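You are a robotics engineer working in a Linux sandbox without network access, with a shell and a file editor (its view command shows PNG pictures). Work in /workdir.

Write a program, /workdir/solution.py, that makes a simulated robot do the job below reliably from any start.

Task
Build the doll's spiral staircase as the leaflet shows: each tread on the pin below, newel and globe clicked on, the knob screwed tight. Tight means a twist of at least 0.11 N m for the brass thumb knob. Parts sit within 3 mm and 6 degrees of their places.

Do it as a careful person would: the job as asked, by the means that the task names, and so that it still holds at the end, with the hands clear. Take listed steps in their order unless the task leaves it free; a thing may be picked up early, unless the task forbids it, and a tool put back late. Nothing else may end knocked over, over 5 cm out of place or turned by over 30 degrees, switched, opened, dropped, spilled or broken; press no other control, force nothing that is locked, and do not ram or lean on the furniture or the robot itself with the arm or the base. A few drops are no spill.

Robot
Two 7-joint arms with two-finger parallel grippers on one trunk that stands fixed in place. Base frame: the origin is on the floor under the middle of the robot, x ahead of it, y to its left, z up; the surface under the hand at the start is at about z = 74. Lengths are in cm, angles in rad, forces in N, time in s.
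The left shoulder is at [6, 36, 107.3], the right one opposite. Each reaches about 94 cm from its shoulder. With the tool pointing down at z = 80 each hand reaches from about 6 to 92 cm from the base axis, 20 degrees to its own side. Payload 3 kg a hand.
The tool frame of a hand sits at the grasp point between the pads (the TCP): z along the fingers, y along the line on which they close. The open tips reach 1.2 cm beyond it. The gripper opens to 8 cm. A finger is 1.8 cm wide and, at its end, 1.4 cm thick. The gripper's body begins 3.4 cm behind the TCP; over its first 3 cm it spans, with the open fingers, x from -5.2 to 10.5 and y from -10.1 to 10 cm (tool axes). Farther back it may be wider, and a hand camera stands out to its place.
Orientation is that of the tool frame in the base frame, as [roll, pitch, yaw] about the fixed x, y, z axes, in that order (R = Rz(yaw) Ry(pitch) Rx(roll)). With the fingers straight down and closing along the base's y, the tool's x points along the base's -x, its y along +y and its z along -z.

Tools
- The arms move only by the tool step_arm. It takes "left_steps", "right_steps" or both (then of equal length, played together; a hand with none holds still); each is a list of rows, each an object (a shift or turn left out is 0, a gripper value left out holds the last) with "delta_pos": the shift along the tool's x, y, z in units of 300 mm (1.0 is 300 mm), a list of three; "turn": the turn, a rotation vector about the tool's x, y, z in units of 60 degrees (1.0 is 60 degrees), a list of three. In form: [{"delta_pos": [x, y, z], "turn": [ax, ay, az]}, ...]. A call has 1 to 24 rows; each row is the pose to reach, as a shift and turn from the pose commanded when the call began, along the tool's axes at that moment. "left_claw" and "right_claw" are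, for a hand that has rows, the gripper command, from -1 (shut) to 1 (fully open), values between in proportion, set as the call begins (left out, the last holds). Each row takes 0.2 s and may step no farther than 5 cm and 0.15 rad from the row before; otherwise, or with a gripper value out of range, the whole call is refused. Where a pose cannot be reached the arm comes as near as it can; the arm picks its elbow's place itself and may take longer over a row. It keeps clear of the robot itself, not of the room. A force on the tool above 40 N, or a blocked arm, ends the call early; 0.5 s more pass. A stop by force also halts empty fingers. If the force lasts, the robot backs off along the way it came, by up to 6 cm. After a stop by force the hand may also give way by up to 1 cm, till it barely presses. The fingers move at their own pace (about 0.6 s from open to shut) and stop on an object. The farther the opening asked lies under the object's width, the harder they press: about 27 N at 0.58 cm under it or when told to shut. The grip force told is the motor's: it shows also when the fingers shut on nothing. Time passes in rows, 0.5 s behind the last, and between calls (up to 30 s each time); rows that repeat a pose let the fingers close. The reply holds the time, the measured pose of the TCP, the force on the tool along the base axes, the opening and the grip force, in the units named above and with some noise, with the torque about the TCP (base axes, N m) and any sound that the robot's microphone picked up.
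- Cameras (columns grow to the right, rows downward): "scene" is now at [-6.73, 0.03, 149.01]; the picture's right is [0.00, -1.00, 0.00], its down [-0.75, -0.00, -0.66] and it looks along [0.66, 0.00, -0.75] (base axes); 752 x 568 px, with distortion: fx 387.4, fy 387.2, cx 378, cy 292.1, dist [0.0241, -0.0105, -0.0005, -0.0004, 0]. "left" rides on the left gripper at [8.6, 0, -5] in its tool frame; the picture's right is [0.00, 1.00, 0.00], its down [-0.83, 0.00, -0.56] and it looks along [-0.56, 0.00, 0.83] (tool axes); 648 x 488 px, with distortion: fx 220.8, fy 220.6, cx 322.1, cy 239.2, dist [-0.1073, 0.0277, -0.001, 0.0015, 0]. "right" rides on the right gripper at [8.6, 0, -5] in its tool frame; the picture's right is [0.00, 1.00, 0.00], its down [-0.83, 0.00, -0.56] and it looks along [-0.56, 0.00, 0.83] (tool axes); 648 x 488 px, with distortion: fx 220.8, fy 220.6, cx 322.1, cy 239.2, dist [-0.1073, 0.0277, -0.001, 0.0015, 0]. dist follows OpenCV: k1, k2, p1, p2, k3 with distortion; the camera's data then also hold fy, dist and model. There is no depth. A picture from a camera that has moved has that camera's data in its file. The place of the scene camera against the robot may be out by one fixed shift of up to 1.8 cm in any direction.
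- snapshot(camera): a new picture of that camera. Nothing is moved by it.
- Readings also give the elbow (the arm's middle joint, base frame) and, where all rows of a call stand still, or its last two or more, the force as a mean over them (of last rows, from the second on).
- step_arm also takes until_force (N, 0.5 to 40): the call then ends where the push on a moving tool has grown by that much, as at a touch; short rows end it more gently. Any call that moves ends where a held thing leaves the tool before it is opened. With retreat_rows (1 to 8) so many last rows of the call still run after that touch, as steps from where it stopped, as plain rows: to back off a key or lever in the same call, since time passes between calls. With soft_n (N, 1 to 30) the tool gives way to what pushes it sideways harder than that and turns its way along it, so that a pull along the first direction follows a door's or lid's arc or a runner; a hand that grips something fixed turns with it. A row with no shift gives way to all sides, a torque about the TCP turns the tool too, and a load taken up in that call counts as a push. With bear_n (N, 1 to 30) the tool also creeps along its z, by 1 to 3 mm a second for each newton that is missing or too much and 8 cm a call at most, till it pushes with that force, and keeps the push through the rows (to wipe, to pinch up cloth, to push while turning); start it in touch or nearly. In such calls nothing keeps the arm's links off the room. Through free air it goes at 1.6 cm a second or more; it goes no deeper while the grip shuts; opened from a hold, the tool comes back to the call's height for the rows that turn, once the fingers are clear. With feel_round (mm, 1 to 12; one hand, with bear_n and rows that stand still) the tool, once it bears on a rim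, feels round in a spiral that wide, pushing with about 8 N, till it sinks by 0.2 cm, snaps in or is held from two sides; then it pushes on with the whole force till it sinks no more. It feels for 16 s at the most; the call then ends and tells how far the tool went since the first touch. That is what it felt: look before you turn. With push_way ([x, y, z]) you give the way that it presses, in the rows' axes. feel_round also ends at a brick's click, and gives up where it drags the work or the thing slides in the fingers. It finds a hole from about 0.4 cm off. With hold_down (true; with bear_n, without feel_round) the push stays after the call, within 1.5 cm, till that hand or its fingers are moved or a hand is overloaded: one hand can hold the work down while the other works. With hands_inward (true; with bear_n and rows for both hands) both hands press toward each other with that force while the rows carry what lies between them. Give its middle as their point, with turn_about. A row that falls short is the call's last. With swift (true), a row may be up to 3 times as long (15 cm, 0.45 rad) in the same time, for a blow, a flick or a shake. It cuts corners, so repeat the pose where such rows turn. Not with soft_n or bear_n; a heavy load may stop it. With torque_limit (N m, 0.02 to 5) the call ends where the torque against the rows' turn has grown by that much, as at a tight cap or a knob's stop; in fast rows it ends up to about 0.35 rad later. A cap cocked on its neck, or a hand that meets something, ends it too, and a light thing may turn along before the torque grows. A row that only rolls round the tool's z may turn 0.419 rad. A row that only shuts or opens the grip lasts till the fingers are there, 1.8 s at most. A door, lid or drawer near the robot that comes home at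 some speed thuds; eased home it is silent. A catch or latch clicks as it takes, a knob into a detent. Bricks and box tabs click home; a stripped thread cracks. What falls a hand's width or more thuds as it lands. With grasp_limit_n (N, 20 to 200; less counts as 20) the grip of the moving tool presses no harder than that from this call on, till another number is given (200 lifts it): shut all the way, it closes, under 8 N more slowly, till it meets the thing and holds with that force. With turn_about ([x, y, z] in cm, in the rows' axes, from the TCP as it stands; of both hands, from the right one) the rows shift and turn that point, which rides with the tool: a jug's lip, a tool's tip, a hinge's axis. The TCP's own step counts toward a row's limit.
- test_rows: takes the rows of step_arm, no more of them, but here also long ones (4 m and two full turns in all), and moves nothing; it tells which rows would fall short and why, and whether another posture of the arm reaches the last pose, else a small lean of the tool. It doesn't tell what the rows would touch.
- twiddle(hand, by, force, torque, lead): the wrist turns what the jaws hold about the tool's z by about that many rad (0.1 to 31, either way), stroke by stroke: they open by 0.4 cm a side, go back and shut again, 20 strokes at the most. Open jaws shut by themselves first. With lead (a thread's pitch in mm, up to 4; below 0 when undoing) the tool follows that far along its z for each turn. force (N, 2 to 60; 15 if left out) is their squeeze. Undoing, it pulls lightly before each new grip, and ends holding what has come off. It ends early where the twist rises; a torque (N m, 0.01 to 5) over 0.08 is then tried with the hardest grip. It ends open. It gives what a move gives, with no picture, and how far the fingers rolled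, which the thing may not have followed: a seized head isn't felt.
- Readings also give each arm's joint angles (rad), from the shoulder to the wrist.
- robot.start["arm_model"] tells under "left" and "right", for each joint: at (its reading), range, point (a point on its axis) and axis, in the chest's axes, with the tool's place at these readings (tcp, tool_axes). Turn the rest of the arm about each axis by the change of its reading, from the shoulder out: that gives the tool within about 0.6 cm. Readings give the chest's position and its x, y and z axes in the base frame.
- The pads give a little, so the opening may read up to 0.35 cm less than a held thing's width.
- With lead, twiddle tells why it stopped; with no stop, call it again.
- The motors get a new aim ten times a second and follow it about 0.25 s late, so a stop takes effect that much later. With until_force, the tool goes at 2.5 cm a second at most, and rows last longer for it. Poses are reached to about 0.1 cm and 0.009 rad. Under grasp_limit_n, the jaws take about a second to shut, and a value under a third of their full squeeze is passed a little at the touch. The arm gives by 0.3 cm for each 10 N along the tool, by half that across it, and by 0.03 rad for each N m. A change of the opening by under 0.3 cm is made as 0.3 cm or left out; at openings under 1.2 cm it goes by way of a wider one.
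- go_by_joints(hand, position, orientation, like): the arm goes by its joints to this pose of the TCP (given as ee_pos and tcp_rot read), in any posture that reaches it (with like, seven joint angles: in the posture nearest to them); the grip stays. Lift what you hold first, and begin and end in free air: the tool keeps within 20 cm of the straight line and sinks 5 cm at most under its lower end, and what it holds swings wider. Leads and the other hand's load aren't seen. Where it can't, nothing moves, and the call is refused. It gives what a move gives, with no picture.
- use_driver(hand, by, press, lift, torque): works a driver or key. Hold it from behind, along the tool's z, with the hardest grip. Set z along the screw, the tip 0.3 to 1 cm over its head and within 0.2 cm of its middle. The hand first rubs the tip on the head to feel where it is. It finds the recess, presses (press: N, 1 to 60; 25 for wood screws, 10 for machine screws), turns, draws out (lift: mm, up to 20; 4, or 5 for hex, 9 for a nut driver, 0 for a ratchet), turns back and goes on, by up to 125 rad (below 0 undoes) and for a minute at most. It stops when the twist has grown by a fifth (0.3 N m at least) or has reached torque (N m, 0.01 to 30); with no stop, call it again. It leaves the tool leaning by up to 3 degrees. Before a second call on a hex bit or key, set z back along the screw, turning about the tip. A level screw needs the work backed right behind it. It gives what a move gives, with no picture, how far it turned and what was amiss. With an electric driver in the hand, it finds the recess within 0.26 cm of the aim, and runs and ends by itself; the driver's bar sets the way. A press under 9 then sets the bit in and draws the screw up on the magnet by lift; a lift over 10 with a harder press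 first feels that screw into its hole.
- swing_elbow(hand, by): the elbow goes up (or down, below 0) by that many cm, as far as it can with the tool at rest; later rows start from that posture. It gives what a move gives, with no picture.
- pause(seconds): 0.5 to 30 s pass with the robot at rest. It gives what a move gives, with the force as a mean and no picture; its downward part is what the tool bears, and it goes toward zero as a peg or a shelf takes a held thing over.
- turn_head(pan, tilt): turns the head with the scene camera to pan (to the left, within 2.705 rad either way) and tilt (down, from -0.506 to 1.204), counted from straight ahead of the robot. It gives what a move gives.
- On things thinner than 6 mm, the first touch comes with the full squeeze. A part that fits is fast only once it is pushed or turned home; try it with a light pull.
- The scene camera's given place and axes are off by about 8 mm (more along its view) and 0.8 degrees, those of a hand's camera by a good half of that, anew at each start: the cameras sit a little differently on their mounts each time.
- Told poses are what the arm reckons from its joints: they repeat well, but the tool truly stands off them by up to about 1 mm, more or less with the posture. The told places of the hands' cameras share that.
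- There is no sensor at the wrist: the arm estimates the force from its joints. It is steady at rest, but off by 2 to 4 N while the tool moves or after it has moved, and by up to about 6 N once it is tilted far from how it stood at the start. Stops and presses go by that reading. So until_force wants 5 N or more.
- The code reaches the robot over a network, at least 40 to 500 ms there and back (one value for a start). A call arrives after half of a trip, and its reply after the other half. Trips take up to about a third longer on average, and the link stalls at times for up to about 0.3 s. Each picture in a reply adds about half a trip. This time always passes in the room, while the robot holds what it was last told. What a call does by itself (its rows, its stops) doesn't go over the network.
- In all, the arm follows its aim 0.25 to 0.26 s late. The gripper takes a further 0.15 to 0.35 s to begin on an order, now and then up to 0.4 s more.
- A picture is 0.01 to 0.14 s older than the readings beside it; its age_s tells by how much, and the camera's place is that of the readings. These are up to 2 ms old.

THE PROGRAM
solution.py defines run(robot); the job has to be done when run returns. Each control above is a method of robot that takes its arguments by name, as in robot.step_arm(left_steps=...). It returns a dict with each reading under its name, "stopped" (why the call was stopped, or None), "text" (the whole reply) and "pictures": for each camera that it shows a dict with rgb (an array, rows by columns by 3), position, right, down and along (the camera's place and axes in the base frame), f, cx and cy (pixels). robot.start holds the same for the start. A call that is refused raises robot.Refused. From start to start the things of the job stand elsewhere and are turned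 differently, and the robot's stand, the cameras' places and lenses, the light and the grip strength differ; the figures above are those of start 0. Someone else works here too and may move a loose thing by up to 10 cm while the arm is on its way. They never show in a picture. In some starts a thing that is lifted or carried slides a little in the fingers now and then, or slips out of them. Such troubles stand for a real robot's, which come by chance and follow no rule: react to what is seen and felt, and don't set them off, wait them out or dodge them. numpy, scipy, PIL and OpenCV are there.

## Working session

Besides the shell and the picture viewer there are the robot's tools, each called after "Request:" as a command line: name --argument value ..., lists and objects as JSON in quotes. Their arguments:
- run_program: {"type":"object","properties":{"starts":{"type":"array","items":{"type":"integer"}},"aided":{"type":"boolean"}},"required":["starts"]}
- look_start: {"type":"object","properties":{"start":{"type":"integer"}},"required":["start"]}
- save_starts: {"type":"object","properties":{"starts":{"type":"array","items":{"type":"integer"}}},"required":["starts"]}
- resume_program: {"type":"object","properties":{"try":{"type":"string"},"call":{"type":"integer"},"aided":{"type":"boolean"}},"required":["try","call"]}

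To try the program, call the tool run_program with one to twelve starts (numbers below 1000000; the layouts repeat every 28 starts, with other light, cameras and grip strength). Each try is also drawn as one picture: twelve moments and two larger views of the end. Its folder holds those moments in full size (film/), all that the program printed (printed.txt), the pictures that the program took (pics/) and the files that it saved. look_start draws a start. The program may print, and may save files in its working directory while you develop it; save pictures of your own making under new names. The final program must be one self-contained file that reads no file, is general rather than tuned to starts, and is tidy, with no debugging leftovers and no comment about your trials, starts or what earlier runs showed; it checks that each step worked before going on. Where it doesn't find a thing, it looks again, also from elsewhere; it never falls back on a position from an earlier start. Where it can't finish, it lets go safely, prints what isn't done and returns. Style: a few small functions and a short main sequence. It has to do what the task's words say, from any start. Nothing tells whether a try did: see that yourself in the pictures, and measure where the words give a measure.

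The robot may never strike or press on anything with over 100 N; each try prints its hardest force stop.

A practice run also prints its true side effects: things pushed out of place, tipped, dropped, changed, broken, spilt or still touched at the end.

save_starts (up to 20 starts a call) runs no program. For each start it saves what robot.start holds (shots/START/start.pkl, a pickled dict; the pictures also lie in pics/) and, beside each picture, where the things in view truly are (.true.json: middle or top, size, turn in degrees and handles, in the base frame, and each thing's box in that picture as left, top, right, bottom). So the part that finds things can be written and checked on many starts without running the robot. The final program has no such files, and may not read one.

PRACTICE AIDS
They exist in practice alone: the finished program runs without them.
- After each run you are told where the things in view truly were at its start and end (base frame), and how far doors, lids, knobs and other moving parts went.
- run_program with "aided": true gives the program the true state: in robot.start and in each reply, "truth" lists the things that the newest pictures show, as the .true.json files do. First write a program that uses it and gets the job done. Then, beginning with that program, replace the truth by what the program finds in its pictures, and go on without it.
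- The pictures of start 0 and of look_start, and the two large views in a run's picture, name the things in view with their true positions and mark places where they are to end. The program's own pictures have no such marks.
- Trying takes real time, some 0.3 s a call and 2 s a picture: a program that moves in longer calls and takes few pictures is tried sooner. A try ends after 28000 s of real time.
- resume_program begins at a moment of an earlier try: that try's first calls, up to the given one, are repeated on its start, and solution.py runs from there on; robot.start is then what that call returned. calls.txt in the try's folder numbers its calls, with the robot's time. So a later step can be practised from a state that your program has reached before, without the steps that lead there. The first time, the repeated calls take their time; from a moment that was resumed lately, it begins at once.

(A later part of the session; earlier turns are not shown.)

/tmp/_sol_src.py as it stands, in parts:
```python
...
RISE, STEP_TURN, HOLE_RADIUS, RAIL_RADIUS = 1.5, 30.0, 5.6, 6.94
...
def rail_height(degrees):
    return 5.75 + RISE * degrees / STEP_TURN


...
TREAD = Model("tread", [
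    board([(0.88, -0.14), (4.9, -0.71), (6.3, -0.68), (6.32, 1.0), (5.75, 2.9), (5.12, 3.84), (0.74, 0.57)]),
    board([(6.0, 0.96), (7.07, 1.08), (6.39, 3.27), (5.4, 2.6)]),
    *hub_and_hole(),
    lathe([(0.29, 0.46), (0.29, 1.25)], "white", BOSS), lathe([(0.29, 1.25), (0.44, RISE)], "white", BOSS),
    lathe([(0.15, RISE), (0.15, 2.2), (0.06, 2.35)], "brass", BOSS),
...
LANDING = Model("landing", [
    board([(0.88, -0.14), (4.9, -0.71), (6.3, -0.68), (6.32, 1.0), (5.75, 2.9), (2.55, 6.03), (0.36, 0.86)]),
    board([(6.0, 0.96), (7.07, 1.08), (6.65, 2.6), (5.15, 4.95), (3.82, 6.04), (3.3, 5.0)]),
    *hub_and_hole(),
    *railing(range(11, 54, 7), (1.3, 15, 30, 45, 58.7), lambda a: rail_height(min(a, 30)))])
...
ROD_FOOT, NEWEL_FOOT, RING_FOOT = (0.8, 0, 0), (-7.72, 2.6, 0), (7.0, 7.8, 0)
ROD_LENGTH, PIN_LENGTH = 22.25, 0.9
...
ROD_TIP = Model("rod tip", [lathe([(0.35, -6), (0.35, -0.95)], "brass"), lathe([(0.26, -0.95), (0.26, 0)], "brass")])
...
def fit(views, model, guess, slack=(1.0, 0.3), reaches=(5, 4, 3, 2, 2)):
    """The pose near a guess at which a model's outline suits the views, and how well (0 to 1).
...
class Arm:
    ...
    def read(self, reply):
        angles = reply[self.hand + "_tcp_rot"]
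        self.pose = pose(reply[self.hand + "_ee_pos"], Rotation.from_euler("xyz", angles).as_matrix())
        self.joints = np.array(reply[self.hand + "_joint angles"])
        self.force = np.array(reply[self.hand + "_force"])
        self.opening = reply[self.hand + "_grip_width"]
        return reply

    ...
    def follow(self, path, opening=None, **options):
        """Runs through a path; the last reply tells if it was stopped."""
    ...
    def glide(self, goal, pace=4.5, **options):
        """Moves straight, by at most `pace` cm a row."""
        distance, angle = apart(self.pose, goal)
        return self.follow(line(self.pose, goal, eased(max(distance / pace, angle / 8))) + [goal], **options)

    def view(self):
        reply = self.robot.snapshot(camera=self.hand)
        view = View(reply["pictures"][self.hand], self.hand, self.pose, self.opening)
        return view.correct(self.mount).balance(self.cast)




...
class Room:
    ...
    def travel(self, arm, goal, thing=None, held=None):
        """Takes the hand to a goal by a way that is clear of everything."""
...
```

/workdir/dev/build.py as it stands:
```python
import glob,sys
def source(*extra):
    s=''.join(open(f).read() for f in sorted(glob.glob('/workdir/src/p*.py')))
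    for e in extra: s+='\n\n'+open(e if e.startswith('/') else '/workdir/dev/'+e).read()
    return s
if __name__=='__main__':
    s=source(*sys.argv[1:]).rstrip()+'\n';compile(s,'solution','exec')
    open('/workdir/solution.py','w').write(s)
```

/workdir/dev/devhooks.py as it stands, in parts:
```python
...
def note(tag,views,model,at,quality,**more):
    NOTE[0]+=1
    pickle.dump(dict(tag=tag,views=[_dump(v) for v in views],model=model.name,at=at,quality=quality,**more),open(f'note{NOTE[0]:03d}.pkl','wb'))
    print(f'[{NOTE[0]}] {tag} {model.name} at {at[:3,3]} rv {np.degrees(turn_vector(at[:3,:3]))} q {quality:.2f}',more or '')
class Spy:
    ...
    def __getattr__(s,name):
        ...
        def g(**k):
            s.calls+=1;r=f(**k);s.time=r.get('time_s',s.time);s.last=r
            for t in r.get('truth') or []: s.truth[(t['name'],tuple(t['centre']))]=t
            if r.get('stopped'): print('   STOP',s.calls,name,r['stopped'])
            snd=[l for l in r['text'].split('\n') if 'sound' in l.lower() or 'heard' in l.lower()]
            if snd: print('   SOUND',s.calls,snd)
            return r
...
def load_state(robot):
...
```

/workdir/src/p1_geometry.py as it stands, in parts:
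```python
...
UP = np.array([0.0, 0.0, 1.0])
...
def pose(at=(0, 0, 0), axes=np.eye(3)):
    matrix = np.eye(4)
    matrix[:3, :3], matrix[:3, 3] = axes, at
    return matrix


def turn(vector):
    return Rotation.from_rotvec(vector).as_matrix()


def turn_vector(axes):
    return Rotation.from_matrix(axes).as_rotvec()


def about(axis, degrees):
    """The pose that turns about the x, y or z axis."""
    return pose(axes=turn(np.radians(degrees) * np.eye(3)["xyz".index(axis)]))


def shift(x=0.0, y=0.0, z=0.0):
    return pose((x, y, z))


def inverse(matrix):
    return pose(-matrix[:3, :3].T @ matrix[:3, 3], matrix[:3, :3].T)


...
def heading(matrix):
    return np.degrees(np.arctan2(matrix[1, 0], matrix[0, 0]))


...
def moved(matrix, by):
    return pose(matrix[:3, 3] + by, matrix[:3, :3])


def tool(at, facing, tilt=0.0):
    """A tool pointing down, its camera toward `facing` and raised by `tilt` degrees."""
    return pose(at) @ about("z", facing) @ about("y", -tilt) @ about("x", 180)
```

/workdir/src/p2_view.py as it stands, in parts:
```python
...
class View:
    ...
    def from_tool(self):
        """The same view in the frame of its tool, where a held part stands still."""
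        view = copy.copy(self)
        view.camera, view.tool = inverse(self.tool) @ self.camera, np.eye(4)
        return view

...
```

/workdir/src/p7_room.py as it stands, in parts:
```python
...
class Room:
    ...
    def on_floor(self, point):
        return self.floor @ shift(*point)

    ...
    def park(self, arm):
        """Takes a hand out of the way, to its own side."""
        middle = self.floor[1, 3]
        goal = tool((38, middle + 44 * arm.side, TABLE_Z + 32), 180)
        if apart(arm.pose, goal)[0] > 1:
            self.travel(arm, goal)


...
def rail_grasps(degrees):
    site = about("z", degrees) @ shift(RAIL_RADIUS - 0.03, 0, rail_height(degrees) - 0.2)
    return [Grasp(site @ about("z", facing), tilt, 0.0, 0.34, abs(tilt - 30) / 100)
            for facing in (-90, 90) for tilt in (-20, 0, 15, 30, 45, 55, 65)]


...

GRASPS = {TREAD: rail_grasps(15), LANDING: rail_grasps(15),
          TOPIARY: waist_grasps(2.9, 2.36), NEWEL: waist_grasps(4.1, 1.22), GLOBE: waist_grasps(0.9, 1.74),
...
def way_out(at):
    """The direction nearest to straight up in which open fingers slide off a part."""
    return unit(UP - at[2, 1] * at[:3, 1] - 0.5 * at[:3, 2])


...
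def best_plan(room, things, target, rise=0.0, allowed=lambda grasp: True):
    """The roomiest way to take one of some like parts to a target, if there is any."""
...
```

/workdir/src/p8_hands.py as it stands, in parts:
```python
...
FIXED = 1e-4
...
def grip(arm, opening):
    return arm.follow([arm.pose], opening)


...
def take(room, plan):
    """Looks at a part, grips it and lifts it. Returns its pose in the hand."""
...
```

Request:
resume_program --try "009_start0" --call 41

```text
start 0: the program ran to its end; ended at 234 s after 83 calls; force stops 0; side effects: none; picture: runs/010_start0/film.png
truly, at the start (base frame, cm): stair tread middle [48.5, 18.1, 78.7], turned -17.0 degrees; stair tread middle [62.2, -34.1, 78.7], turned -79.0 degrees; stair tread middle [49.1, 31.5, 78.7], turned -83.0 degrees; stair tread middle [48.8, -27.2, 78.7], turned 23.0 degrees; stair tread middle [59.2, 20.9, 78.7], turned -105.0 degrees; stair tread middle [58.3, -14.0, 78.7], turned -63.0 degrees; stair tread middle [58.6, 40.5, 78.7], turned 178.0 degrees; stair tread middle [44.2, -38.3, 78.5], turned 64.0 degrees; stair tread middle [68.8, 18.2, 78.7], turned 16.0 degrees; stair tread middle [69.3, -14.6, 78.7], turned 71.0 degrees; stair tread middle [70.9, 32.4, 78.7], turned 60.0 degrees; wide landing middle [71.6, -33.2, 78.7], turned -109.0 degrees; wooden collar middle [53.3, 4.2, 75.9], turned -150.0 degrees; tiny bay topiary middle [59.3, -24.0, 77.4], turned -22.0 degrees; brass thumb knob middle [59.1, 33.1, 76.2], turned 56.0 degrees; newel post middle [48.8, 1.4, 78.4], turned -90.0 degrees
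truly, at the end (base frame, cm): stair tread middle [48.5, 18.1, 78.7], turned -17.0 degrees; stair tread middle [62.2, -34.1, 78.7], turned -79.0 degrees; stair tread middle [49.1, 31.5, 78.7], turned -83.0 degrees; stair tread middle [63.1, 0.5, 80.1], turned 180.0 degrees; stair tread middle [59.2, 20.9, 78.7], turned -105.0 degrees; stair tread middle [58.3, -14.0, 78.7], turned -63.0 degrees; stair tread middle [58.6, 40.5, 78.7], turned 178.0 degrees; stair tread middle [64.3, -1.0, 81.6], turned -150.0 degrees; stair tread middle [68.8, 18.2, 78.7], turned 16.0 degrees; stair tread middle [69.3, -14.6, 78.7], turned 71.0 degrees; stair tread middle [70.9, 32.5, 78.7], turned 60.0 degrees; wide landing middle [71.6, -33.2, 78.7], turned -109.0 degrees; wooden collar middle [53.3, 4.2, 75.9], turned -150.0 degrees; tiny bay topiary middle [59.3, -24.0, 77.4], turned -22.0 degrees; brass thumb knob middle [59.1, 33.1, 76.2], turned 56.0 degrees; newel post middle [48.8, 1.4, 78.4], turned -90.0 degrees
: array([10.277, -0.572,  0.33 ]), 'heading': np.float64(64.09)}
[15] side tread at [-5.166 -6.965  3.78 ] rv [ 80.043 103.315  41.401] q 0.41 {'world': array([68.521, -0.139, 99.84 ]), 'lean': array([-0.307,  0.54 , -0.   ]), 'heading': np.float64(-150.07)}
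[16] side tread at [-5.141 -6.929  3.742] rv [ 80.027 103.453  41.094] q 0.51 {'world': array([ 64.354,   3.919, 100.052]), 'lean': array([-0.518,  0.517,  0.001]), 'heading': np.float64(-150.23)}
[17] both tread at [-5.139 -6.938  3.756] rv [ 80.39  103.575  41.039] q 0.45 {'world': array([ 64.369,   3.915, 100.045]), 'lean': array([-0.716,  0.301,  0.003]), 'heading': np.float64(-150.03)}
[18] tip rod tip at [66.347  2.017 98.449] rv [ 0.     0.    -0.013] q 0.50 {'d': array([-0.013,  0.083, -0.095])}
dpos [-0.005  0.029  0.032] drot [-0.225 -0.198 -0.002] F [1.7 1.6 1.2]
dpos [-0.015 -0.041  0.032] drot [ 0.364 -0.231  0.088] F [0.9 1.5 0.9]
dpos [-0.015 -0.031 -0.078] drot [-0.256  0.244  0.039] F [1.  1.3 0.8]
dpos [-0.025 -0.021  0.032] drot [ 0.156 -0.014 -0.044] F [1.1 1.9 1.6]
[19] over tread at [-5.185 -6.963  3.821] rv [ 80.276 103.45   40.956] q 0.49 {'world': array([66.363,  2.009, 99.021]), 'lean': array([ 0.163,  0.158, -0.   ]), 'heading': np.float64(-150.13)}
dpos [ 0.005  0.019 -0.008] drot [ 0.156 -0.014 -0.044] F [1.  0.2 1.1]
[20] in1 tread at [-5.19  -6.952  3.77 ] rv [ 80.274 103.436  41.004] q 0.48 {'world': array([66.354,  2.073, 97.807]), 'lean': array([ 0.197,  0.157, -0.   ]), 'heading': np.float64(-150.11)}
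dpos [ 0.035 -0.011 -0.008] drot [ 0.156 -0.014 -0.044] F [1.6 1.  0.8]
[21] in2 tread at [-5.163 -6.955  3.754] rv [ 80.303 103.495  40.83 ] q 0.38 {'world': array([66.388,  2.043, 95.438]), 'lean': array([ 0.064,  0.148, -0.   ]), 'heading': np.float64(-150.17)}
dpos [ 0.055 -0.051 -0.003] drot [-0.386 -0.031 -0.157] F [ 2.6 -1.2  2.1]
[22] low tread at [-5.086 -6.954  3.632] rv [ 80.795 103.419  41.125] q 0.36 {'world': array([66.38 ,  1.971, 79.177]), 'lean': array([-0.477, -0.064,  0.001]), 'heading': np.float64(-149.83)}
dpos [-0.005 -0.061  0.077] drot [ 0.079 -0.181  0.278] F [ 3.1 -1.8  1.6]
[23] seat tread at [-5.047 -6.983  3.701] rv [ 80.473 103.724  40.844] q 0.33 {'world': array([66.375,  2.014, 78.051]), 'lean': array([-0.1  , -0.282, -0.   ]), 'heading': np.float64(-149.79)}
[24] placed tread at [66.374  2.073 78.011] rv [  -0.1      3.843 -149.661] q 0.39 {'d': array([0.028, 0.056, 0.217]), 'dh': np.float64(0.2958046614343314)}
STATE call 124 time 233.5
```

```bash
cd /workdir && head -32 runs/010_start0/printed.txt | cut -c1-230; python dev/notes.py 010 -f 2 3 7 8 11 12 15 19 24
```

```text
right 55 [ 46.667 -29.772  74.993]
[1] take tread at [ 46.628 -29.781  74.965] rv [-0.047  0.411 23.244] q 0.54 
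grip 0.38 27.0 held [-5.13   7.007  3.611] [-108.016   83.397  -56.428]
[2] lifted tread at [-4.594  7.079  3.951] rv [-103.734   88.935  -56.378] q 0.45 {'world': array([ 46.904, -30.358,  78.216]), 'lean': array([-1.801,  2.203,  0.014]), 'heading': np.float64(27.83)}
[3] side tread at [-4.513  7.165  3.821] rv [-102.521   88.956  -56.724] q 0.41 {'world': array([ 67.357,  -0.995, 100.049]), 'lean': array([-0.992,  0.012,  0.   ]), 'heading': np.float64(-179.18)}
[4] side tread at [-4.536  7.16   3.844] rv [-102.896   88.91   -56.529] q 0.45 {'world': array([ 65.658,   4.883, 100.169]), 'lean': array([-0.503, -0.054, -0.   ]), 'heading': np.float64(-179.58)}
[5] both tread at [-4.519  7.161  3.828] rv [-102.671   88.911  -56.648] q 0.43 {'world': array([ 65.661,   4.879, 100.192]), 'lean': array([-0.662, -0.125, -0.001]), 'heading': np.float64(-179.47)}
[6] tip rod tip at [66.177  2.059 98.548] rv [-0.    -0.    -0.013] q 0.50 {'d': array([-0.182,  0.126,  0.004])}
dpos [-0.004 -0.06   0.02 ] drot [-0.143 -0.133  0.043] F [0.7 1.2 1.8]
dpos [-0.014 -0.05   0.01 ] drot [ 0.376 -0.146 -0.052] F [0.2 1.5 1.6]
dpos [-0.024  0.06   0.02 ] drot [-0.192  0.389 -0.007] F [-0.1  1.4  1.5]
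dpos [-0.024  0.01   0.01 ] drot [-0.2   -0.139  0.043] F [-0.4  2.   1.4]
[7] over tread at [-4.525  7.198  3.822] rv [-102.788   88.764  -56.563] q 0.38 {'world': array([66.205,  2.051, 99.165]), 'lean': array([-0.201, -0.014, -0.   ]), 'heading': np.float64(179.94)}
dpos [ 0.056  0.01  -0.08 ] drot [ 0.37  -0.081  0.042] F [0.6 0.9 1.9]
[8] in1 tread at [-4.542  7.214  3.848] rv [-102.848   88.928  -56.782] q 0.41 {'world': array([66.291,  2.126, 97.856]), 'lean': array([ 0.456, -0.191,  0.001]), 'heading': np.float64(179.88)}
dpos [-0.304 -0.08   0.56 ] drot [ 0.083 -0.635 -0.081] F [-10.4  -3.3  14.3]
[9] in2 tread at [-4.346  7.506  3.755] rv [-109.681   91.23   -57.981] q 0.32 {'world': array([66.286,  2.076, 96.355]), 'lean': array([ 5.269, -3.368,  0.142]), 'heading': np.float64(175.6)}
   STOP 72 step_arm stopped in row 4 (right hand): the force on the tool changed by as much as was asked; the commanded pose now lies on the row's line, as far along as the tool got
dpos [-0.094 -0.09  18.054] drot [-0.096 -0.589 -0.329] F [ 5.2  2.7 -1.3]
[10] low tread at [-4.226  7.305  3.82 ] rv [-100.787   90.758  -57.038] q 0.33 {'world': array([66.283,  2.104, 95.954]), 'lean': array([-0.159, -1.682, -0.003]), 'heading': np.float64(-178.67)}
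dpos [-0.094  0.06   0.154] drot [0.079 0.576 0.058] F [1.5 3.  2. ]
[11] seat tread at [-4.315  7.335  3.617] rv [-100.999   90.113  -58.522] q 0.32 {'world': array([66.216,  2.109, 76.711]), 'lean': array([-0.569, -1.225, -0.006]), 'heading': np.float64(-179.11)}
[12] placed tread at [66.325  2.094 76.318] rv [   0.533    0.104 -179.603] q 0.40 {'d': array([0.147, 0.034, 0.025]), 'dh': np.float64(0.40855335197636083)}
STATE call 85 time 163.5
right 55 [ 44.323 -41.052  74.062]
[13] take tread at [ 44.254 -41.049  74.19 ] rv [ 9.132 -6.072 63.781] q 0.39 
grip 0.41 26.8 held [-5.198 -6.879  3.609] [ 79.825 103.865  41.21 ]
[14] lifted tread at [-5.267 -6.94   3.585] rv [ 80.17  103.504  41.842] q 0.47 {'world': array([ 44.331, -41.123,  77.061]), 'lean': array([10.277, -0.572,  0.33 ]), 'heading': np.float64(64.09)}
[15] side tread at [-5.166 -6.965  3.78 ] rv [ 80.043 103.315  41.401] q 0.41 {'world': array([68.521, -0.139, 99.84 ]), 'lean': array([-0.307,  0.54 , -0.   ]), 'heading': np.float64(-150.07)}
[16] side tread at [-5.141 -6.929  3.742] rv [ 80.027 103.453  41.094] q 0.51 {'world': array([ 64.354,   3.919, 100.052]), 'lean': array([-0.518,  0.517,  0.001]), 'heading': np.float64(-150.23)}
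[17] both tread at [-5.139 -6.938  3.756] rv [ 80.39  103.575  41.039] q 0.45 {'world': array([ 64.369,   3.915, 100.045]), 'lean': array([-0.716,  0.301,  0.003]), 'heading': np.float64(-150.03)}
[18] tip rod tip at [66.347  2.017 98.449] rv [ 0.     0.    -0.013] q 0.50 {'d': array([-0.013,  0.083, -0.095])}
```

View /tmp/a.png

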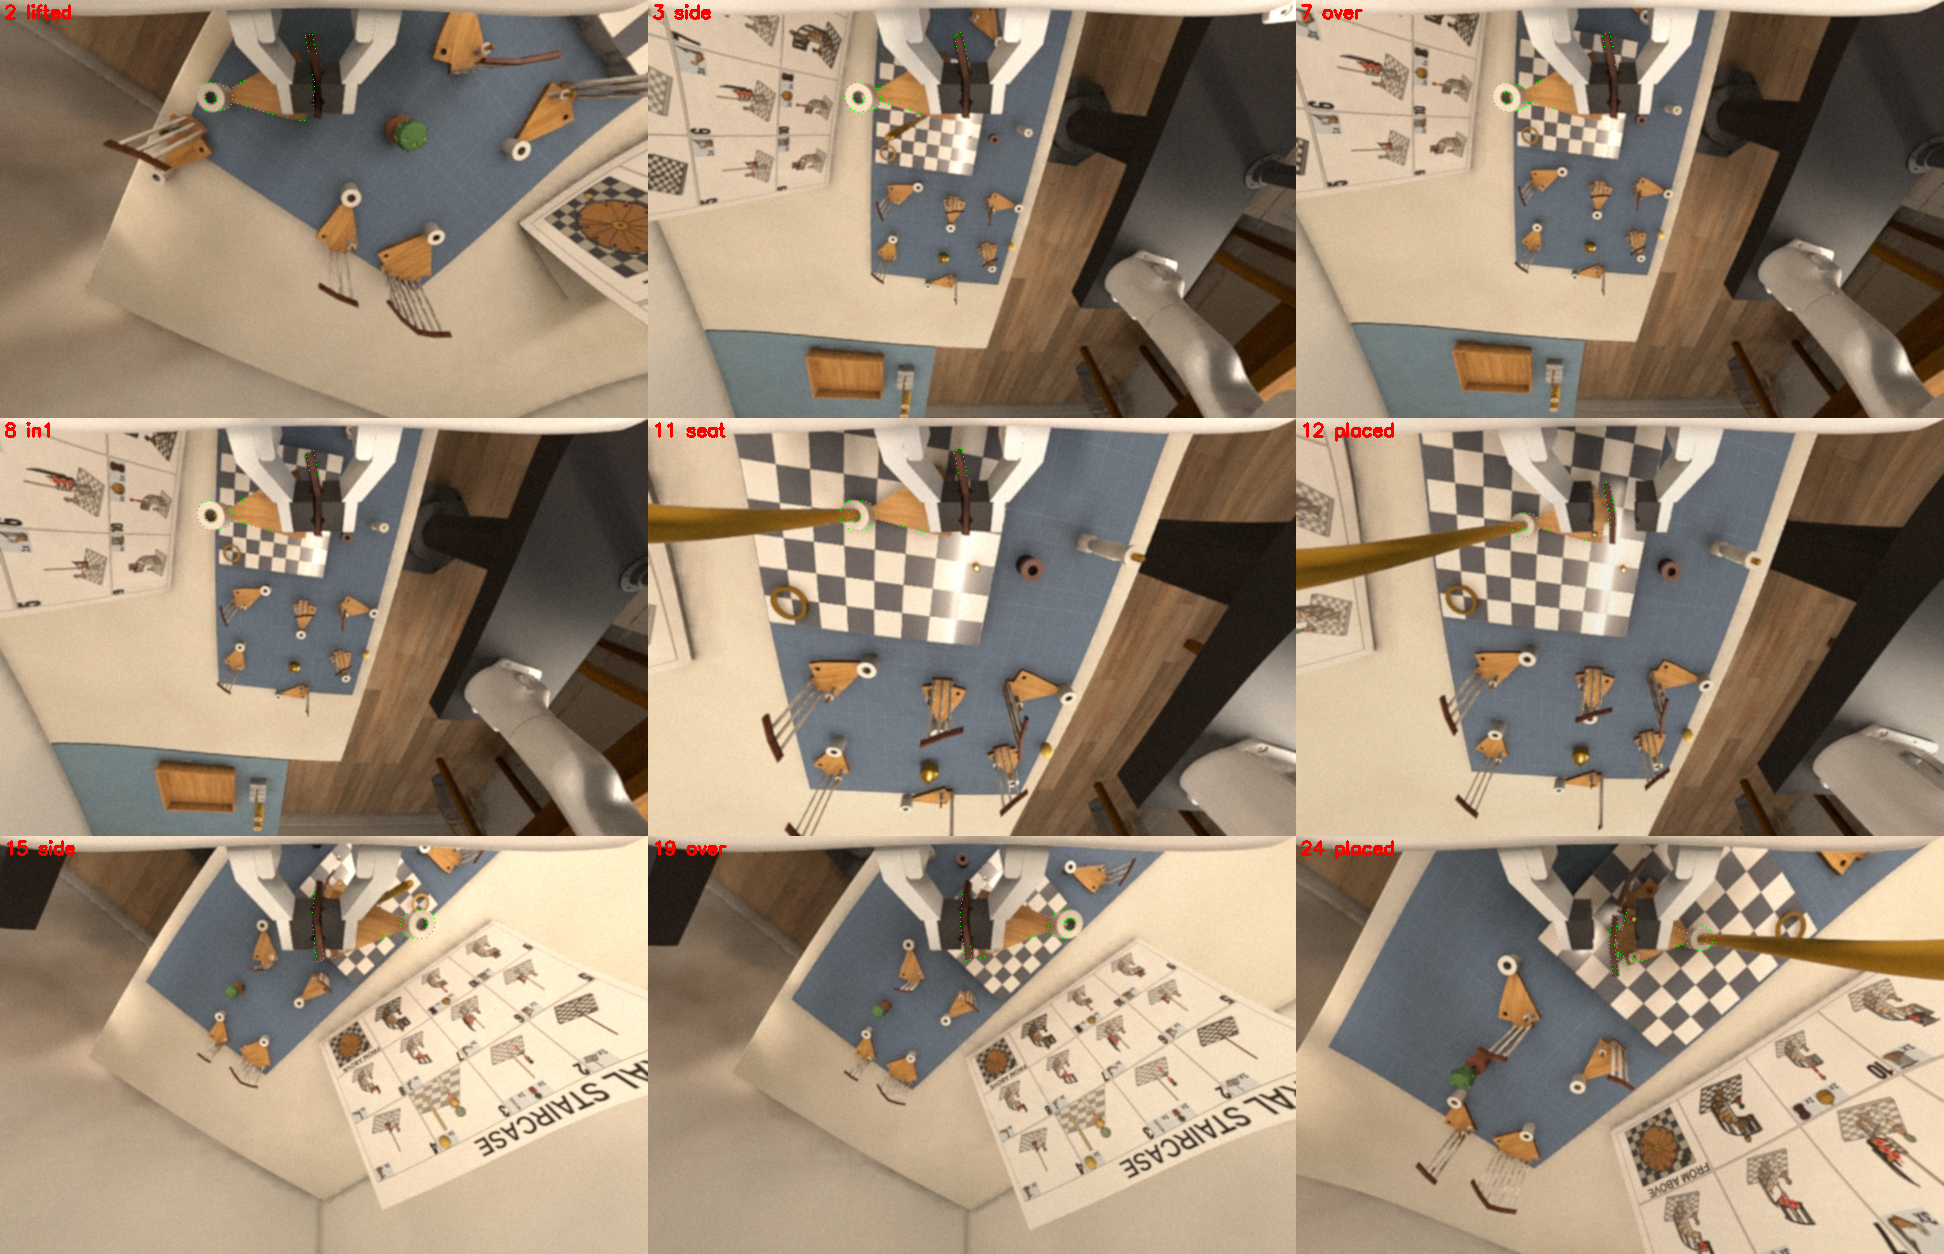

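```bash
cd /workdir && cat > dev/x2.py <<'E'
def run(robot):
    robot=Spy(robot);room,more=load_state(robot)
    arm=room.arms[1];g=tool((52,-20,105),120,50);room.travel(arm,g)
    P0=arm.pose
    def rel(d,r,n=2):
        s=arm.pose;arm.follow([pose(s[:3,3]+d,turn(r)@s[:3,:3])]*n)
        return np.r_[arm.pose[:3,3]-P0[:3,3],np.degrees(turn_vector(arm.pose[:3,:3]@P0[:3,:3].T))]
    print(P0[:3,3])
    print('x',[rel([.025,0,0],[0,0,0])[0].round(3).item() for i in range(12)])
    print('x back',[rel([-.025,0,0],[0,0,0])[0].round(3).item() for i in range(12)])
    print('rx',[rel([0,0,0],[.002,0,0])[3].round(2).item() for i in range(12)])
    print('rx back',[rel([0,0,0],[-.002,0,0])[3].round(2).item() for i in range(12)])
    print('rz',[rel([0,0,0],[0,0,.003])[5].round(2).item() for i in range(8)])
    for i in range(8): print(rel([0,0,-2],[0,0,0],3))
    print(robot.last['text'])
E
python dev/build.py devhooks.py x_exp.py x2.py
```

```text
(no output)
```

Request:
resume_program --try "009_start0" --call 41

```text
start 0: the program ran to its end; ended at 144 s after 65 calls; force stops 0; side effects: none; picture: runs/011_start0/film.png
truly, at the start (base frame, cm): stair tread middle [48.5, 18.1, 78.7], turned -17.0 degrees; stair tread middle [62.2, -34.1, 78.7], turned -79.0 degrees; stair tread middle [49.1, 31.5, 78.7], turned -83.0 degrees; stair tread middle [48.8, -27.2, 78.7], turned 23.0 degrees; stair tread middle [59.2, 20.9, 78.7], turned -105.0 degrees; stair tread middle [58.3, -14.0, 78.7], turned -63.0 degrees; stair tread middle [58.6, 40.5, 78.7], turned 178.0 degrees; stair tread middle [44.2, -38.3, 78.5], turned 64.0 degrees; stair tread middle [68.8, 18.2, 78.7], turned 16.0 degrees; stair tread middle [69.3, -14.6, 78.7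], turned 71.0 degrees; stair tread middle [70.9, 32.4, 78.7], turned 60.0 degrees; wide landing middle [71.6, -33.2, 78.7], turned -109.0 degrees; wooden collar middle [53.3, 4.2, 75.9], turned -150.0 degrees; tiny bay topiary middle [59.3, -24.0, 77.4], turned -22.0 degrees; brass thumb knob middle [59.1, 33.1, 76.2], turned 56.0 degrees; newel post middle [48.8, 1.4, 78.4], turned -90.0 degrees
truly, at the end (base frame, cm): stair tread middle [48.5, 18.1, 78.7], turned -17.0 degrees; stair tread middle [62.2, -34.1, 78.7], turned -79.0 degrees; stair tread middle [49.1, 31.5, 78.7], turned -83.0 degrees; stair tread middle [48.8, -27.2, 78.7], turned 23.0 degrees; stair tread middle [59.2, 20.9, 78.7], turned -105.0 degrees; stair tread middle [58.3, -14.0, 78.7], turned -63.0 degrees; stair tread middle [58.6, 40.5, 78.7], turned 178.0 degrees; stair tread middle [44.2, -38.3, 78.5], turned 64.0 degrees; stair tread middle [68.8, 18.2, 78.7], turned 16.0 degrees; stair tread middle [69.3, -14.6, 78.7], turned 71.0 degrees; stair tread middle [70.9, 32.4, 78.7], turned 60.0 degrees; wide landing middle [71.6, -33.2, 78.7], turned -109.0 degrees; wooden collar middle [53.3, 4.2, 75.9], turned -150.0 degrees; tiny bay topiary middle [59.3, -24.0, 77.4], turned -22.0 degrees; brass thumb knob middle [59.1, 33.1, 76.2], turned 56.0 degrees; newel post middle [48.8, 1.4, 78.4], turned -90.0 degrees
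[ 51.93 -19.94 104.97]
x [0.0, 0.09, 0.09, 0.09, 0.09, 0.22, 0.22, 0.22, 0.22, 0.32, 0.32, 0.32]
x back [0.32, 0.32, 0.32, 0.2, 0.2, 0.2, 0.2, 0.12, 0.12, 0.12, 0.12, 0.01]
rx [0.48, 0.48, 0.48, 0.48, 0.48, 0.95, 0.95, 0.95, 0.95, 1.48, 1.48, 1.48]
rx back [1.48, 1.48, 1.48, 0.95, 0.95, 0.95, 0.95, 0.95, 0.48, 0.48, 0.48, 0.48]
rz [0.09, 0.28, 0.28, 0.8, 0.8, 0.8, 1.31, 1.31]
[ 0.05  -0.03  -1.92   0.174 -0.069  1.2  ]
[ 0.07  -0.02  -3.93   0.174 -0.069  1.314]
[-0.01  -0.04  -5.97   0.174 -0.069  1.2  ]
[ 0.     0.05  -7.96   0.174 -0.069  1.2  ]
[  0.01    0.01  -10.      0.174  -0.069   1.2  ]
[  0.03    0.    -11.94    0.174  -0.069   1.314]
[  0.01    0.    -13.99    0.174  -0.069   1.314]
[  0.02    0.03  -15.97    0.174  -0.069   1.2  ]
time_s: 143.5
left_ee_pos: [38.01, 46.83, 105.84]
left_tcp_rot: [3.14, 0.0, -3.141]
left_force: [-0.5, 0.3, 0.0]
left_mean force: [-0.6, 0.39, 0.12]
left_wrist_torque: [-0.06, -0.15, -0.26]
left_grip_width: 7.99
left_grasp_force: 0.1
left_joint angles: [-0.131, -0.668, -0.185, 2.717, -0.131, 1.087, -0.215]
left_elbow: [-7.29, 35.8, 137.1]
right_ee_pos: [51.95, -19.91, 89.0]
right_tcp_rot: [-3.14, -0.873, 2.115]
right_force: [0.4, 0.2, 1.9]
right_mean force: [0.38, 0.49, 1.25]
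right_wrist_torque: [-0.1, -0.07, 0.26]
right_grip_width: 7.99
right_grasp_force: 0.1
right_joint angles: [0.084, 0.349, 0.002, 2.166, 0.808, 1.244, 0.588]
right_elbow: [24.52, -34.39, 134.21]
right joints allow a turn about the tool's z of: [1.571, -4.363]
chest position: [0.01, -0.01, 107.28]
chest axes: [[1.0, 0.0, 0.0], [0.0, 1.0, 0.0], [0.0, 0.0, 1.0]]
head pan, tilt: [0.003, 0.855]
```

```bash
cd /workdir && python - <<'E'
s=open('src/p7_room.py').read()
s=s.replace("GRASPS = {TREAD: rail_grasps(15), LANDING: rail_grasps(15),","GRASPS = {TREAD: rail_grasps(22.5), LANDING: rail_grasps(22.5) + rail_grasps(37.5),")
s=s.replace("shift(RAIL_RADIUS - 0.03, 0, rail_height(degrees) - 0.2)","shift(RAIL_RADIUS - 0.05, 0, rail_height(min(degrees, 30)) - 0.1)")
open('src/p7_room.py','w').write(s)
E
cat >> dev/x_exp.py <<'E'
def inhand(arm,views,thing,held,tag):
    vs=[v.from_tool() for v in views]
    h,q=fit(vs,thing.model,held,(.5,.15));w=arm.pose@h
    note(tag,vs,thing.model,h,q,world=w[:3,3],lean=np.degrees(turn_vector(w[:3,:3]@about('z',-heading(w))[:3,:3]))[:2],heading=round(heading(w),2))
    return h
E
cat > dev/x2.py <<'E'
def run(robot):
    robot=Spy(robot);room,more=load_state(robot)
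    for k in range(2):
        seat=room.on_floor(ROD_FOOT)@shift(z=1.5*k)@about('z',180+30*k)
        plan=best_plan(room,[t for t in room.things if t.model is TREAD and not t.placed],seat,ROD_LENGTH+1.5-1.5*k)
        arm,thing=plan.arm,plan.thing;print(arm.hand,plan.grasp.tilt,thing.pose[:3,3])
        held=take(room,plan);print('grip',arm.opening,'held',held[:3,3],np.degrees(turn_vector(held[:3,:3])))
        tip=room.on_floor(ROD_FOOT)@shift(z=ROD_LENGTH)
        over=moved(seat,(tip[2,3]-1.5-seat[2,3])*UP);F=(seat@about('z',22))[:3,:3]
        views=[]
        room.travel(arm,moved(over,F@[2.2,3,0])@inverse(held),thing,held);views.append(arm.view())
        arm.glide(moved(over,F@[2.2,-3,0])@inverse(held));views.append(arm.view())
        for v in views: inhand(arm,[v],thing,held,'side')
        held=inhand(arm,views,thing,held,'both')
        t2,q=fit(views,ROD_TIP,tip,(.3,FIXED));note('tip',views,ROD_TIP,t2,q,d=t2[:3,3]-tip[:3,3])
        seat=moved(seat,(t2[:3,3]-tip[:3,3])*[1,1,0])
        def at(z,o=(0,0)): return moved(seat,(z-seat[2,3])*UP+F@[*o,0])@inverse(held)
        def off(): return ((arm.pose@held)[:3,3]-t2[:3,3])@F
        arm.glide(moved(arm.pose,2.5*UP))
        for o in [(0,0),(.1,0),(-.1,0),(0,.1),(0,-.1),(.2,0),(-.2,0),(0,.2),(0,-.2),(0,0)]:
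            g=at(t2[2,3]+.5,o);arm.glide(g,1);arm.follow([g,g]);a=off()
            r=arm.glide(moved(arm.pose,-4.5*UP),.4,until_force=6)
            print(o,'from',a,'to',off(),'F',arm.force@F,'STOPPED' if r['stopped'] else '')
            if r['stopped']: inhand(arm,[arm.view()],thing,held,'stuck')
            arm.glide(moved(arm.pose,(t2[2,3]+.5-(arm.pose@held)[2,3])*UP),.6)
            if r['stopped']: held=inhand(arm,[arm.view()],thing,held,'after')
        g=at(t2[2,3]+.5);arm.glide(g,1);arm.follow([g,g])
        g=at(seat[2,3]+0.05);arm.glide(g,.5,until_force=8)
        inhand(arm,[arm.view()],thing,held,'seat')
        grip(arm,2.0);g=arm.pose;arm.glide(moved(g,3*way_out(g)),1)
        thing.pose=seat;thing.placed=True
        arm.glide(moved(arm.pose,4*way_out(g)));room.park(arm)
E
sed -i "s/print('   STOP',s.calls,name,r\['stopped'\])/print('   STOP',s.calls,name,r['stopped'][:70])/" dev/devhooks.py
python dev/build.py devhooks.py x_exp.py x2.py
```

```text
(no output)
```

Request:
resume_program --try "009_start0" --call 41

```text
start 0: the program ran to its end; ended at 390 s after 160 calls; force stops 0; side effects: none; picture: runs/012_start0/film.png
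truly, at the start (base frame, cm): stair tread middle [48.5, 18.1, 78.7], turned -17.0 degrees; stair tread middle [62.2, -34.1, 78.7], turned -79.0 degrees; stair tread middle [49.1, 31.5, 78.7], turned -83.0 degrees; stair tread middle [48.8, -27.2, 78.7], turned 23.0 degrees; stair tread middle [59.2, 20.9, 78.7], turned -105.0 degrees; stair tread middle [58.3, -14.0, 78.7], turned -63.0 degrees; stair tread middle [58.6, 40.5, 78.7], turned 178.0 degrees; stair tread middle [44.2, -38.3, 78.5], turned 64.0 degrees; stair tread middle [68.8, 18.2, 78.7], turned 16.0 degrees; stair tread middle [69.3, -14.6, 78.7], turned 71.0 degrees; stair tread middle [70.9, 32.4, 78.7], turned 60.0 degrees; wide landing middle [71.6, -33.2, 78.7], turned -109.0 degrees; wooden collar middle [53.3, 4.2, 75.9], turned -150.0 degrees; tiny bay topiary middle [59.3, -24.0, 77.4], turned -22.0 degrees; brass thumb knob middle [59.1, 33.1, 76.2], turned 56.0 degrees; newel post middle [48.8, 1.4, 78.4], turned -90.0 degrees
truly, at the end (base frame, cm): stair tread middle [48.5, 18.1, 78.7], turned -17.0 degrees; stair tread middle [62.1, -34.1, 78.7], turned -79.0 degrees; stair tread middle [49.1, 31.5, 78.7], turned -83.0 degrees; stair tread middle [63.0, 0.5, 80.1], turned 180.0 degrees; stair tread middle [59.2, 20.9, 78.7], turned -105.0 degrees; stair tread middle [58.3, -14.0, 78.7], turned -63.0 degrees; stair tread middle [58.6, 40.5, 78.7], turned 178.0 degrees; stair tread middle [64.3, -1.0, 81.6], turned -149.0 degrees; stair tread middle [68.8, 18.2, 78.7], turned 16.0 degrees; stair tread middle [69.3, -14.6, 78.7], turned 71.0 degrees; stair tread middle [70.9, 32.4, 78.7], turned 60.0 degrees; wide landing middle [71.6, -33.2, 78.7], turned -109.0 degrees; wooden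 collar middle [53.3, 4.2, 75.9], turned -150.0 degrees; tiny bay topiary middle [59.3, -24.0, 77.4], turned -22.0 degrees; brass thumb knob middle [59.1, 33.1, 76.2], turned 56.0 degrees; newel post middle [48.8, 1.4, 78.4], turned -90.0 degrees
[66.541,  2.34 , 98.42 ]), 'lean': array([ 2.557, -1.734]), 'heading': np.float64(-150.1)}
[21] after tread at [-5.553 -7.333  3.883] rv [ 71.447 108.592  41.186] q 0.48 {'world': array([66.51 ,  2.319, 98.815]), 'lean': array([ 2.031, -1.186]), 'heading': np.float64(-149.84)}
   STOP 159 step_arm stopped in row 10 (right hand): the force on the tool changed by as mu
(0, 0.1) from [0.057 0.136 0.45 ] to [ 0.047  0.177 -1.074] F [-0.917  1.822  1.5  ] STOPPED
[22] stuck tread at [-5.464 -7.647  3.7  ] rv [ 71.136 109.347  44.262] q 0.49 {'world': array([66.603,  2.201, 97.407]), 'lean': array([ 2.08 , -1.175]), 'heading': np.float64(-149.08)}
[23] after tread at [-5.362 -7.436  3.681] rv [ 72.156 108.489  41.879] q 0.46 {'world': array([66.515,  2.091, 99.105]), 'lean': array([ 0.059, -0.151]), 'heading': np.float64(-149.18)}
(0, -0.1) from [-0.037 -0.079  0.522] to [ 0.012 -0.047 -3.989] F [-1.742  2.066 -0.2  ] 
(0.2, 0) from [0.249 0.08  0.433] to [ 0.134 -0.021 -3.925] F [-2.14  -0.023  1.9  ] 
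   STOP 173 step_arm stopped in row 9 (right hand): the force on the tool changed by as muc
(-0.2, 0) from [-0.219 -0.015  0.539] to [-0.13   0.044 -0.803] F [-1.719 -0.074  1.7  ] STOPPED
[24] stuck tread at [-5.41  -7.564  3.68 ] rv [ 71.724 108.75   43.476] q 0.47 {'world': array([66.544,  2.221, 97.473]), 'lean': array([ 1.166, -0.586]), 'heading': np.float64(-149.9)}
[25] after tread at [-5.334 -7.469  3.678] rv [ 71.59  108.78   42.458] q 0.47 {'world': array([66.549,  2.194, 98.841]), 'lean': array([ 0.583, -0.351]), 'heading': np.float64(-150.32)}
   STOP 179 step_arm stopped in row 10 (right hand): the force on the tool changed by as mu
(0, 0.2) from [-0.001  0.15   0.519] to [-0.001  0.191 -0.857] F [-0.397  0.832  1.   ] STOPPED
[26] stuck tread at [-5.407 -7.681  3.652] rv [ 71.423 109.332  44.937] q 0.47 {'world': array([66.605,  2.116, 97.406]), 'lean': array([ 2.031, -1.252]), 'heading': np.float64(-149.31)}
[27] after tread at [-5.386 -7.459  3.613] rv [ 71.844 108.877  42.623] q 0.47 {'world': array([66.386,  1.903, 98.696]), 'lean': array([-0.075,  0.16 ]), 'heading': np.float64(-149.64)}
(0, -0.2) from [-0.057 -0.191  0.547] to [-0.084 -0.124 -3.973] F [-1.31   1.514 -0.2  ] 
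(0, 0) from [ 0.037 -0.067  0.475] to [-0.028 -0.066 -4.015] F [-2.327  1.354  0.4  ] 
[28] seat tread at [-5.29  -7.424  3.629] rv [ 72.662 108.664  41.57 ] q 0.34 {'world': array([66.357,  2.023, 77.81 ]), 'lean': array([-0.963,  0.358]), 'heading': np.float64(-149.78)}
```

```bash
cd /workdir && sed 's/array//g; s/np.float64//g' runs/012_start0/printed.txt | grep -v STOP\  | cut -c1-200
```

```text
right 55 [ 46.667 -29.772  74.993]
[1] take tread at [ 46.611 -29.805  74.884] rv [ 0.327  0.851 23.255] q 0.52 
grip 0.39 held [-5.633  6.905  3.874] [-114.376   76.357  -59.589]
[2] side tread at [-5.085  7.175  3.923] rv [-110.137   81.765  -60.453] q 0.42 {'world': ([63.301,  4.295, 97.508]), 'lean': ([ 0.706, -2.742]), 'heading': (-175.99)}
[3] side tread at [-5.564  6.819  3.773] rv [-117.825   76.774  -59.231] q 0.18 {'world': ([63.122,  3.795, 97.196]), 'lean': ([ 2.776, -0.135]), 'heading': (177.9)}
[4] both tread at [-5.081  7.18   3.898] rv [-110.175   81.632  -60.554] q 0.44 {'world': ([63.312,  4.279, 97.526]), 'lean': ([ 0.635, -2.763]), 'heading': (-176.09)}
[5] tip rod tip at [66.175  2.059 98.5  ] rv [-0.    -0.    -0.013] q 0.62 {'d': ([-0.184,  0.126, -0.044])}
(0, 0) from [0.001 0.048 0.521] to [ 0.062  0.026 -3.969] F [-1.787 -1.22   1.1  ] 
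(0.1, 0) from [0.149 0.042 0.481] to [ 0.138  0.068 -3.979] F [ 0.649 -0.262  1.3  ] 
(-0.1, 0) from [-0.183  0.047  0.521] to [-0.111  0.103 -0.23 ] F [-1.264 -0.46   1.5  ] STOPPED
[6] stuck tread at [-5.076  7.25   4.202] rv [-111.66    83.071  -59.192] q 0.22 {'world': ([66.298,  2.267, 98.1  ]), 'lean': ([1.966, 0.093]), 'heading': (179.73)}
[7] after tread at [-4.778  7.553  3.779] rv [-107.97    84.451  -63.373] q 0.43 {'world': ([66.654,  2.256, 99.249]), 'lean': ([-0.001, -3.084]), 'heading': (-178.8)}
(0, 0.1) from [-0.016  0.068  0.542] to [ 0.027  0.056 -4.019] F [-2.348 -2.611  1.3  ] 
(0, -0.1) from [ 0.022 -0.065  0.603] to [-0.042 -0.033 -3.936] F [-1.69 -0.18  0.7 ] 
(0.2, 0) from [ 0.211 -0.116  0.491] to [ 0.108 -0.052 -3.974] F [-3.233 -0.528  0.4  ] 
(-0.2, 0) from [-0.235 -0.019  0.529] to [-0.268 -0.107 -0.762] F [-0.617 -1.261  1.7  ] STOPPED
[8] stuck tread at [-4.835  7.448  3.673] rv [-107.342   83.556  -64.025] q 0.46 {'world': ([66.32 ,  2.113, 97.757]), 'lean': ([-0.628, -0.192]), 'heading': (-179.92)}
[9] after tread at [-4.808  7.456  3.655] rv [-107.408   83.504  -64.068] q 0.42 {'world': ([66.304,  2.063, 98.941]), 'lean': ([-0.636, -0.139]), 'heading': (179.98)}
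(0, 0.2) from [-0.056  0.174  0.51 ] to [ 0.02   0.204 -0.839] F [-0.374 -0.927  0.9  ] STOPPED
[10] stuck tread at [-4.716  7.584  3.646] rv [-107.085   84.306  -64.625] q 0.45 {'world': ([66.349,  1.941, 97.733]), 'lean': ([ 0.124, -1.29 ]), 'heading': (-179.77)}
[11] after tread at [-4.831  7.456  3.686] rv [-107.43    83.359  -63.917] q 0.44 {'world': ([66.248,  1.891, 98.98 ]), 'lean': ([-0.179, -0.264]), 'heading': (-179.97)}
(0, -0.2) from [-0.038 -0.141  0.604] to [-0.077 -0.158 -0.766] F [-0.114 -0.817  1.9  ] STOPPED
[12] stuck tread at [-4.834  7.501  3.639] rv [-107.155   83.312  -64.611] q 0.48 {'world': ([66.245,  2.208, 97.753]), 'lean': ([ 0.048, -0.728]), 'heading': (179.98)}
[13] after tread at [-4.837  7.474  3.626] rv [-107.292   83.239  -64.364] q 0.45 {'world': ([66.186,  2.231, 99.019]), 'lean': ([ 0.121, -0.525]), 'heading': (179.89)}
(0, 0) from [-0.028 -0.016  0.503] to [ 0.001  0.005 -3.99 ] F [-0.619 -1.799  1.3  ] 
[14] seat tread at [-4.865  7.507  3.614] rv [-107.306   83.164  -64.71 ] q 0.40 {'world': ([66.192,  2.034, 76.378]), 'lean': ([-0.336,  0.105]), 'heading': (179.83)}
right 55 [ 44.323 -41.052  74.062]
[15] take tread at [ 44.247 -41.06   74.17 ] rv [ 9.234 -5.8   63.993] q 0.42 
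grip 0.35 held [-5.551 -6.884  3.836] [ 72.042 107.726  37.275]
[16] side tread at [-5.42  -7.107  3.875] rv [ 72.128 107.252  38.897] q 0.48 {'world': ([62.828,  2.142, 97.142]), 'lean': ([1.137, 0.085]), 'heading': (-149.14)}
[17] side tread at [-5.478 -7.13   3.889] rv [ 72.494 107.807  38.958] q 0.45 {'world': ([62.824,  2.174, 97.086]), 'lean': ([ 1.01 , -0.548]), 'heading': (-149.0)}
[18] both tread at [-5.491 -7.149  3.912] rv [ 72.307 107.874  39.003] q 0.46 {'world': ([62.845,  2.182, 97.062]), 'lean': ([ 1.108, -0.557]), 'heading': (-149.13)}
[19] tip rod tip at [66.372  2.031 98.322] rv [ 0.     0.    -0.013] q 0.59 {'d': ([ 0.012,  0.097, -0.222])}
(0, 0) from [-0.019 -0.045  0.503] to [ 0.021  0.05  -3.977] F [-0.564  1.209  0.6  ] 
(0.1, 0) from [0.14  0.036 0.438] to [ 0.128  0.002 -3.992] F [-2.547  1.309  0.7  ] 
(-0.1, 0) from [-0.14  -0.015  0.532] to [-0.058 -0.013 -0.046] F [1.583 1.872 3.5  ] STOPPED
[20] stuck tread at [-5.396 -7.437  3.791] rv [ 71.054 109.044  41.941] q 0.49 {'world': ([66.541,  2.34 , 98.42 ]), 'lean': ([ 2.557, -1.734]), 'heading': (-150.1)}
[21] after tread at [-5.553 -7.333  3.883] rv [ 71.447 108.592  41.186] q 0.48 {'world': ([66.51 ,  2.319, 98.815]), 'lean': ([ 2.031, -1.186]), 'heading': (-149.84)}
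(0, 0.1) from [0.057 0.136 0.45 ] to [ 0.047  0.177 -1.074] F [-0.917  1.822  1.5  ] STOPPED
[22] stuck tread at [-5.464 -7.647  3.7  ] rv [ 71.136 109.347  44.262] q 0.49 {'world': ([66.603,  2.201, 97.407]), 'lean': ([ 2.08 , -1.175]), 'heading': (-149.08)}
[23] after tread at [-5.362 -7.436  3.681] rv [ 72.156 108.489  41.879] q 0.46 {'world': ([66.515,  2.091, 99.105]), 'lean': ([ 0.059, -0.151]), 'heading': (-149.18)}
(0, -0.1) from [-0.037 -0.079  0.522] to [ 0.012 -0.047 -3.989] F [-1.742  2.066 -0.2  ] 
(0.2, 0) from [0.249 0.08  0.433] to [ 0.134 -0.021 -3.925] F [-2.14  -0.023  1.9  ] 
(-0.2, 0) from [-0.219 -0.015  0.539] to [-0.13   0.044 -0.803] F [-1.719 -0.074  1.7  ] STOPPED
[24] stuck tread at [-5.41  -7.564  3.68 ] rv [ 71.724 108.75   43.476] q 0.47 {'world': ([66.544,  2.221, 97.473]), 'lean': ([ 1.166, -0.586]), 'heading': (-149.9)}
[25] after tread at [-5.334 -7.469  3.678] rv [ 71.59  108.78   42.458] q 0.47 {'world': ([66.549,  2.194, 98.841]), 'lean': ([ 0.583, -0.351]), 'heading': (-150.32)}
(0, 0.2) from [-0.001  0.15   0.519] to [-0.001  0.191 -0.857] F [-0.397  0.832  1.   ] STOPPED
[26] stuck tread at [-5.407 -7.681  3.652] rv [ 71.423 109.332  44.937] q 0.47 {'world': ([66.605,  2.116, 97.406]), 'lean': ([ 2.031, -1.252]), 'heading': (-149.31)}
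[27] after tread at [-5.386 -7.459  3.613] rv [ 71.844 108.877  42.623] q 0.47 {'world': ([66.386,  1.903, 98.696]), 'lean': ([-0.075,  0.16 ]), 'heading': (-149.64)}
(0, -0.2) from [-0.057 -0.191  0.547] to [-0.084 -0.124 -3.973] F [-1.31   1.514 -0.2  ] 
(0, 0) from [ 0.037 -0.067  0.475] to [-0.028 -0.066 -4.015] F [-2.327  1.354  0.4  ] 
[28] seat tread at [-5.29  -7.424  3.629] rv [ 72.662 108.664  41.57 ] q 0.34 {'world': ([66.357,  2.023, 77.81 ]), 'lean': ([-0.963,  0.358]), 'heading': (-149.78)}
```

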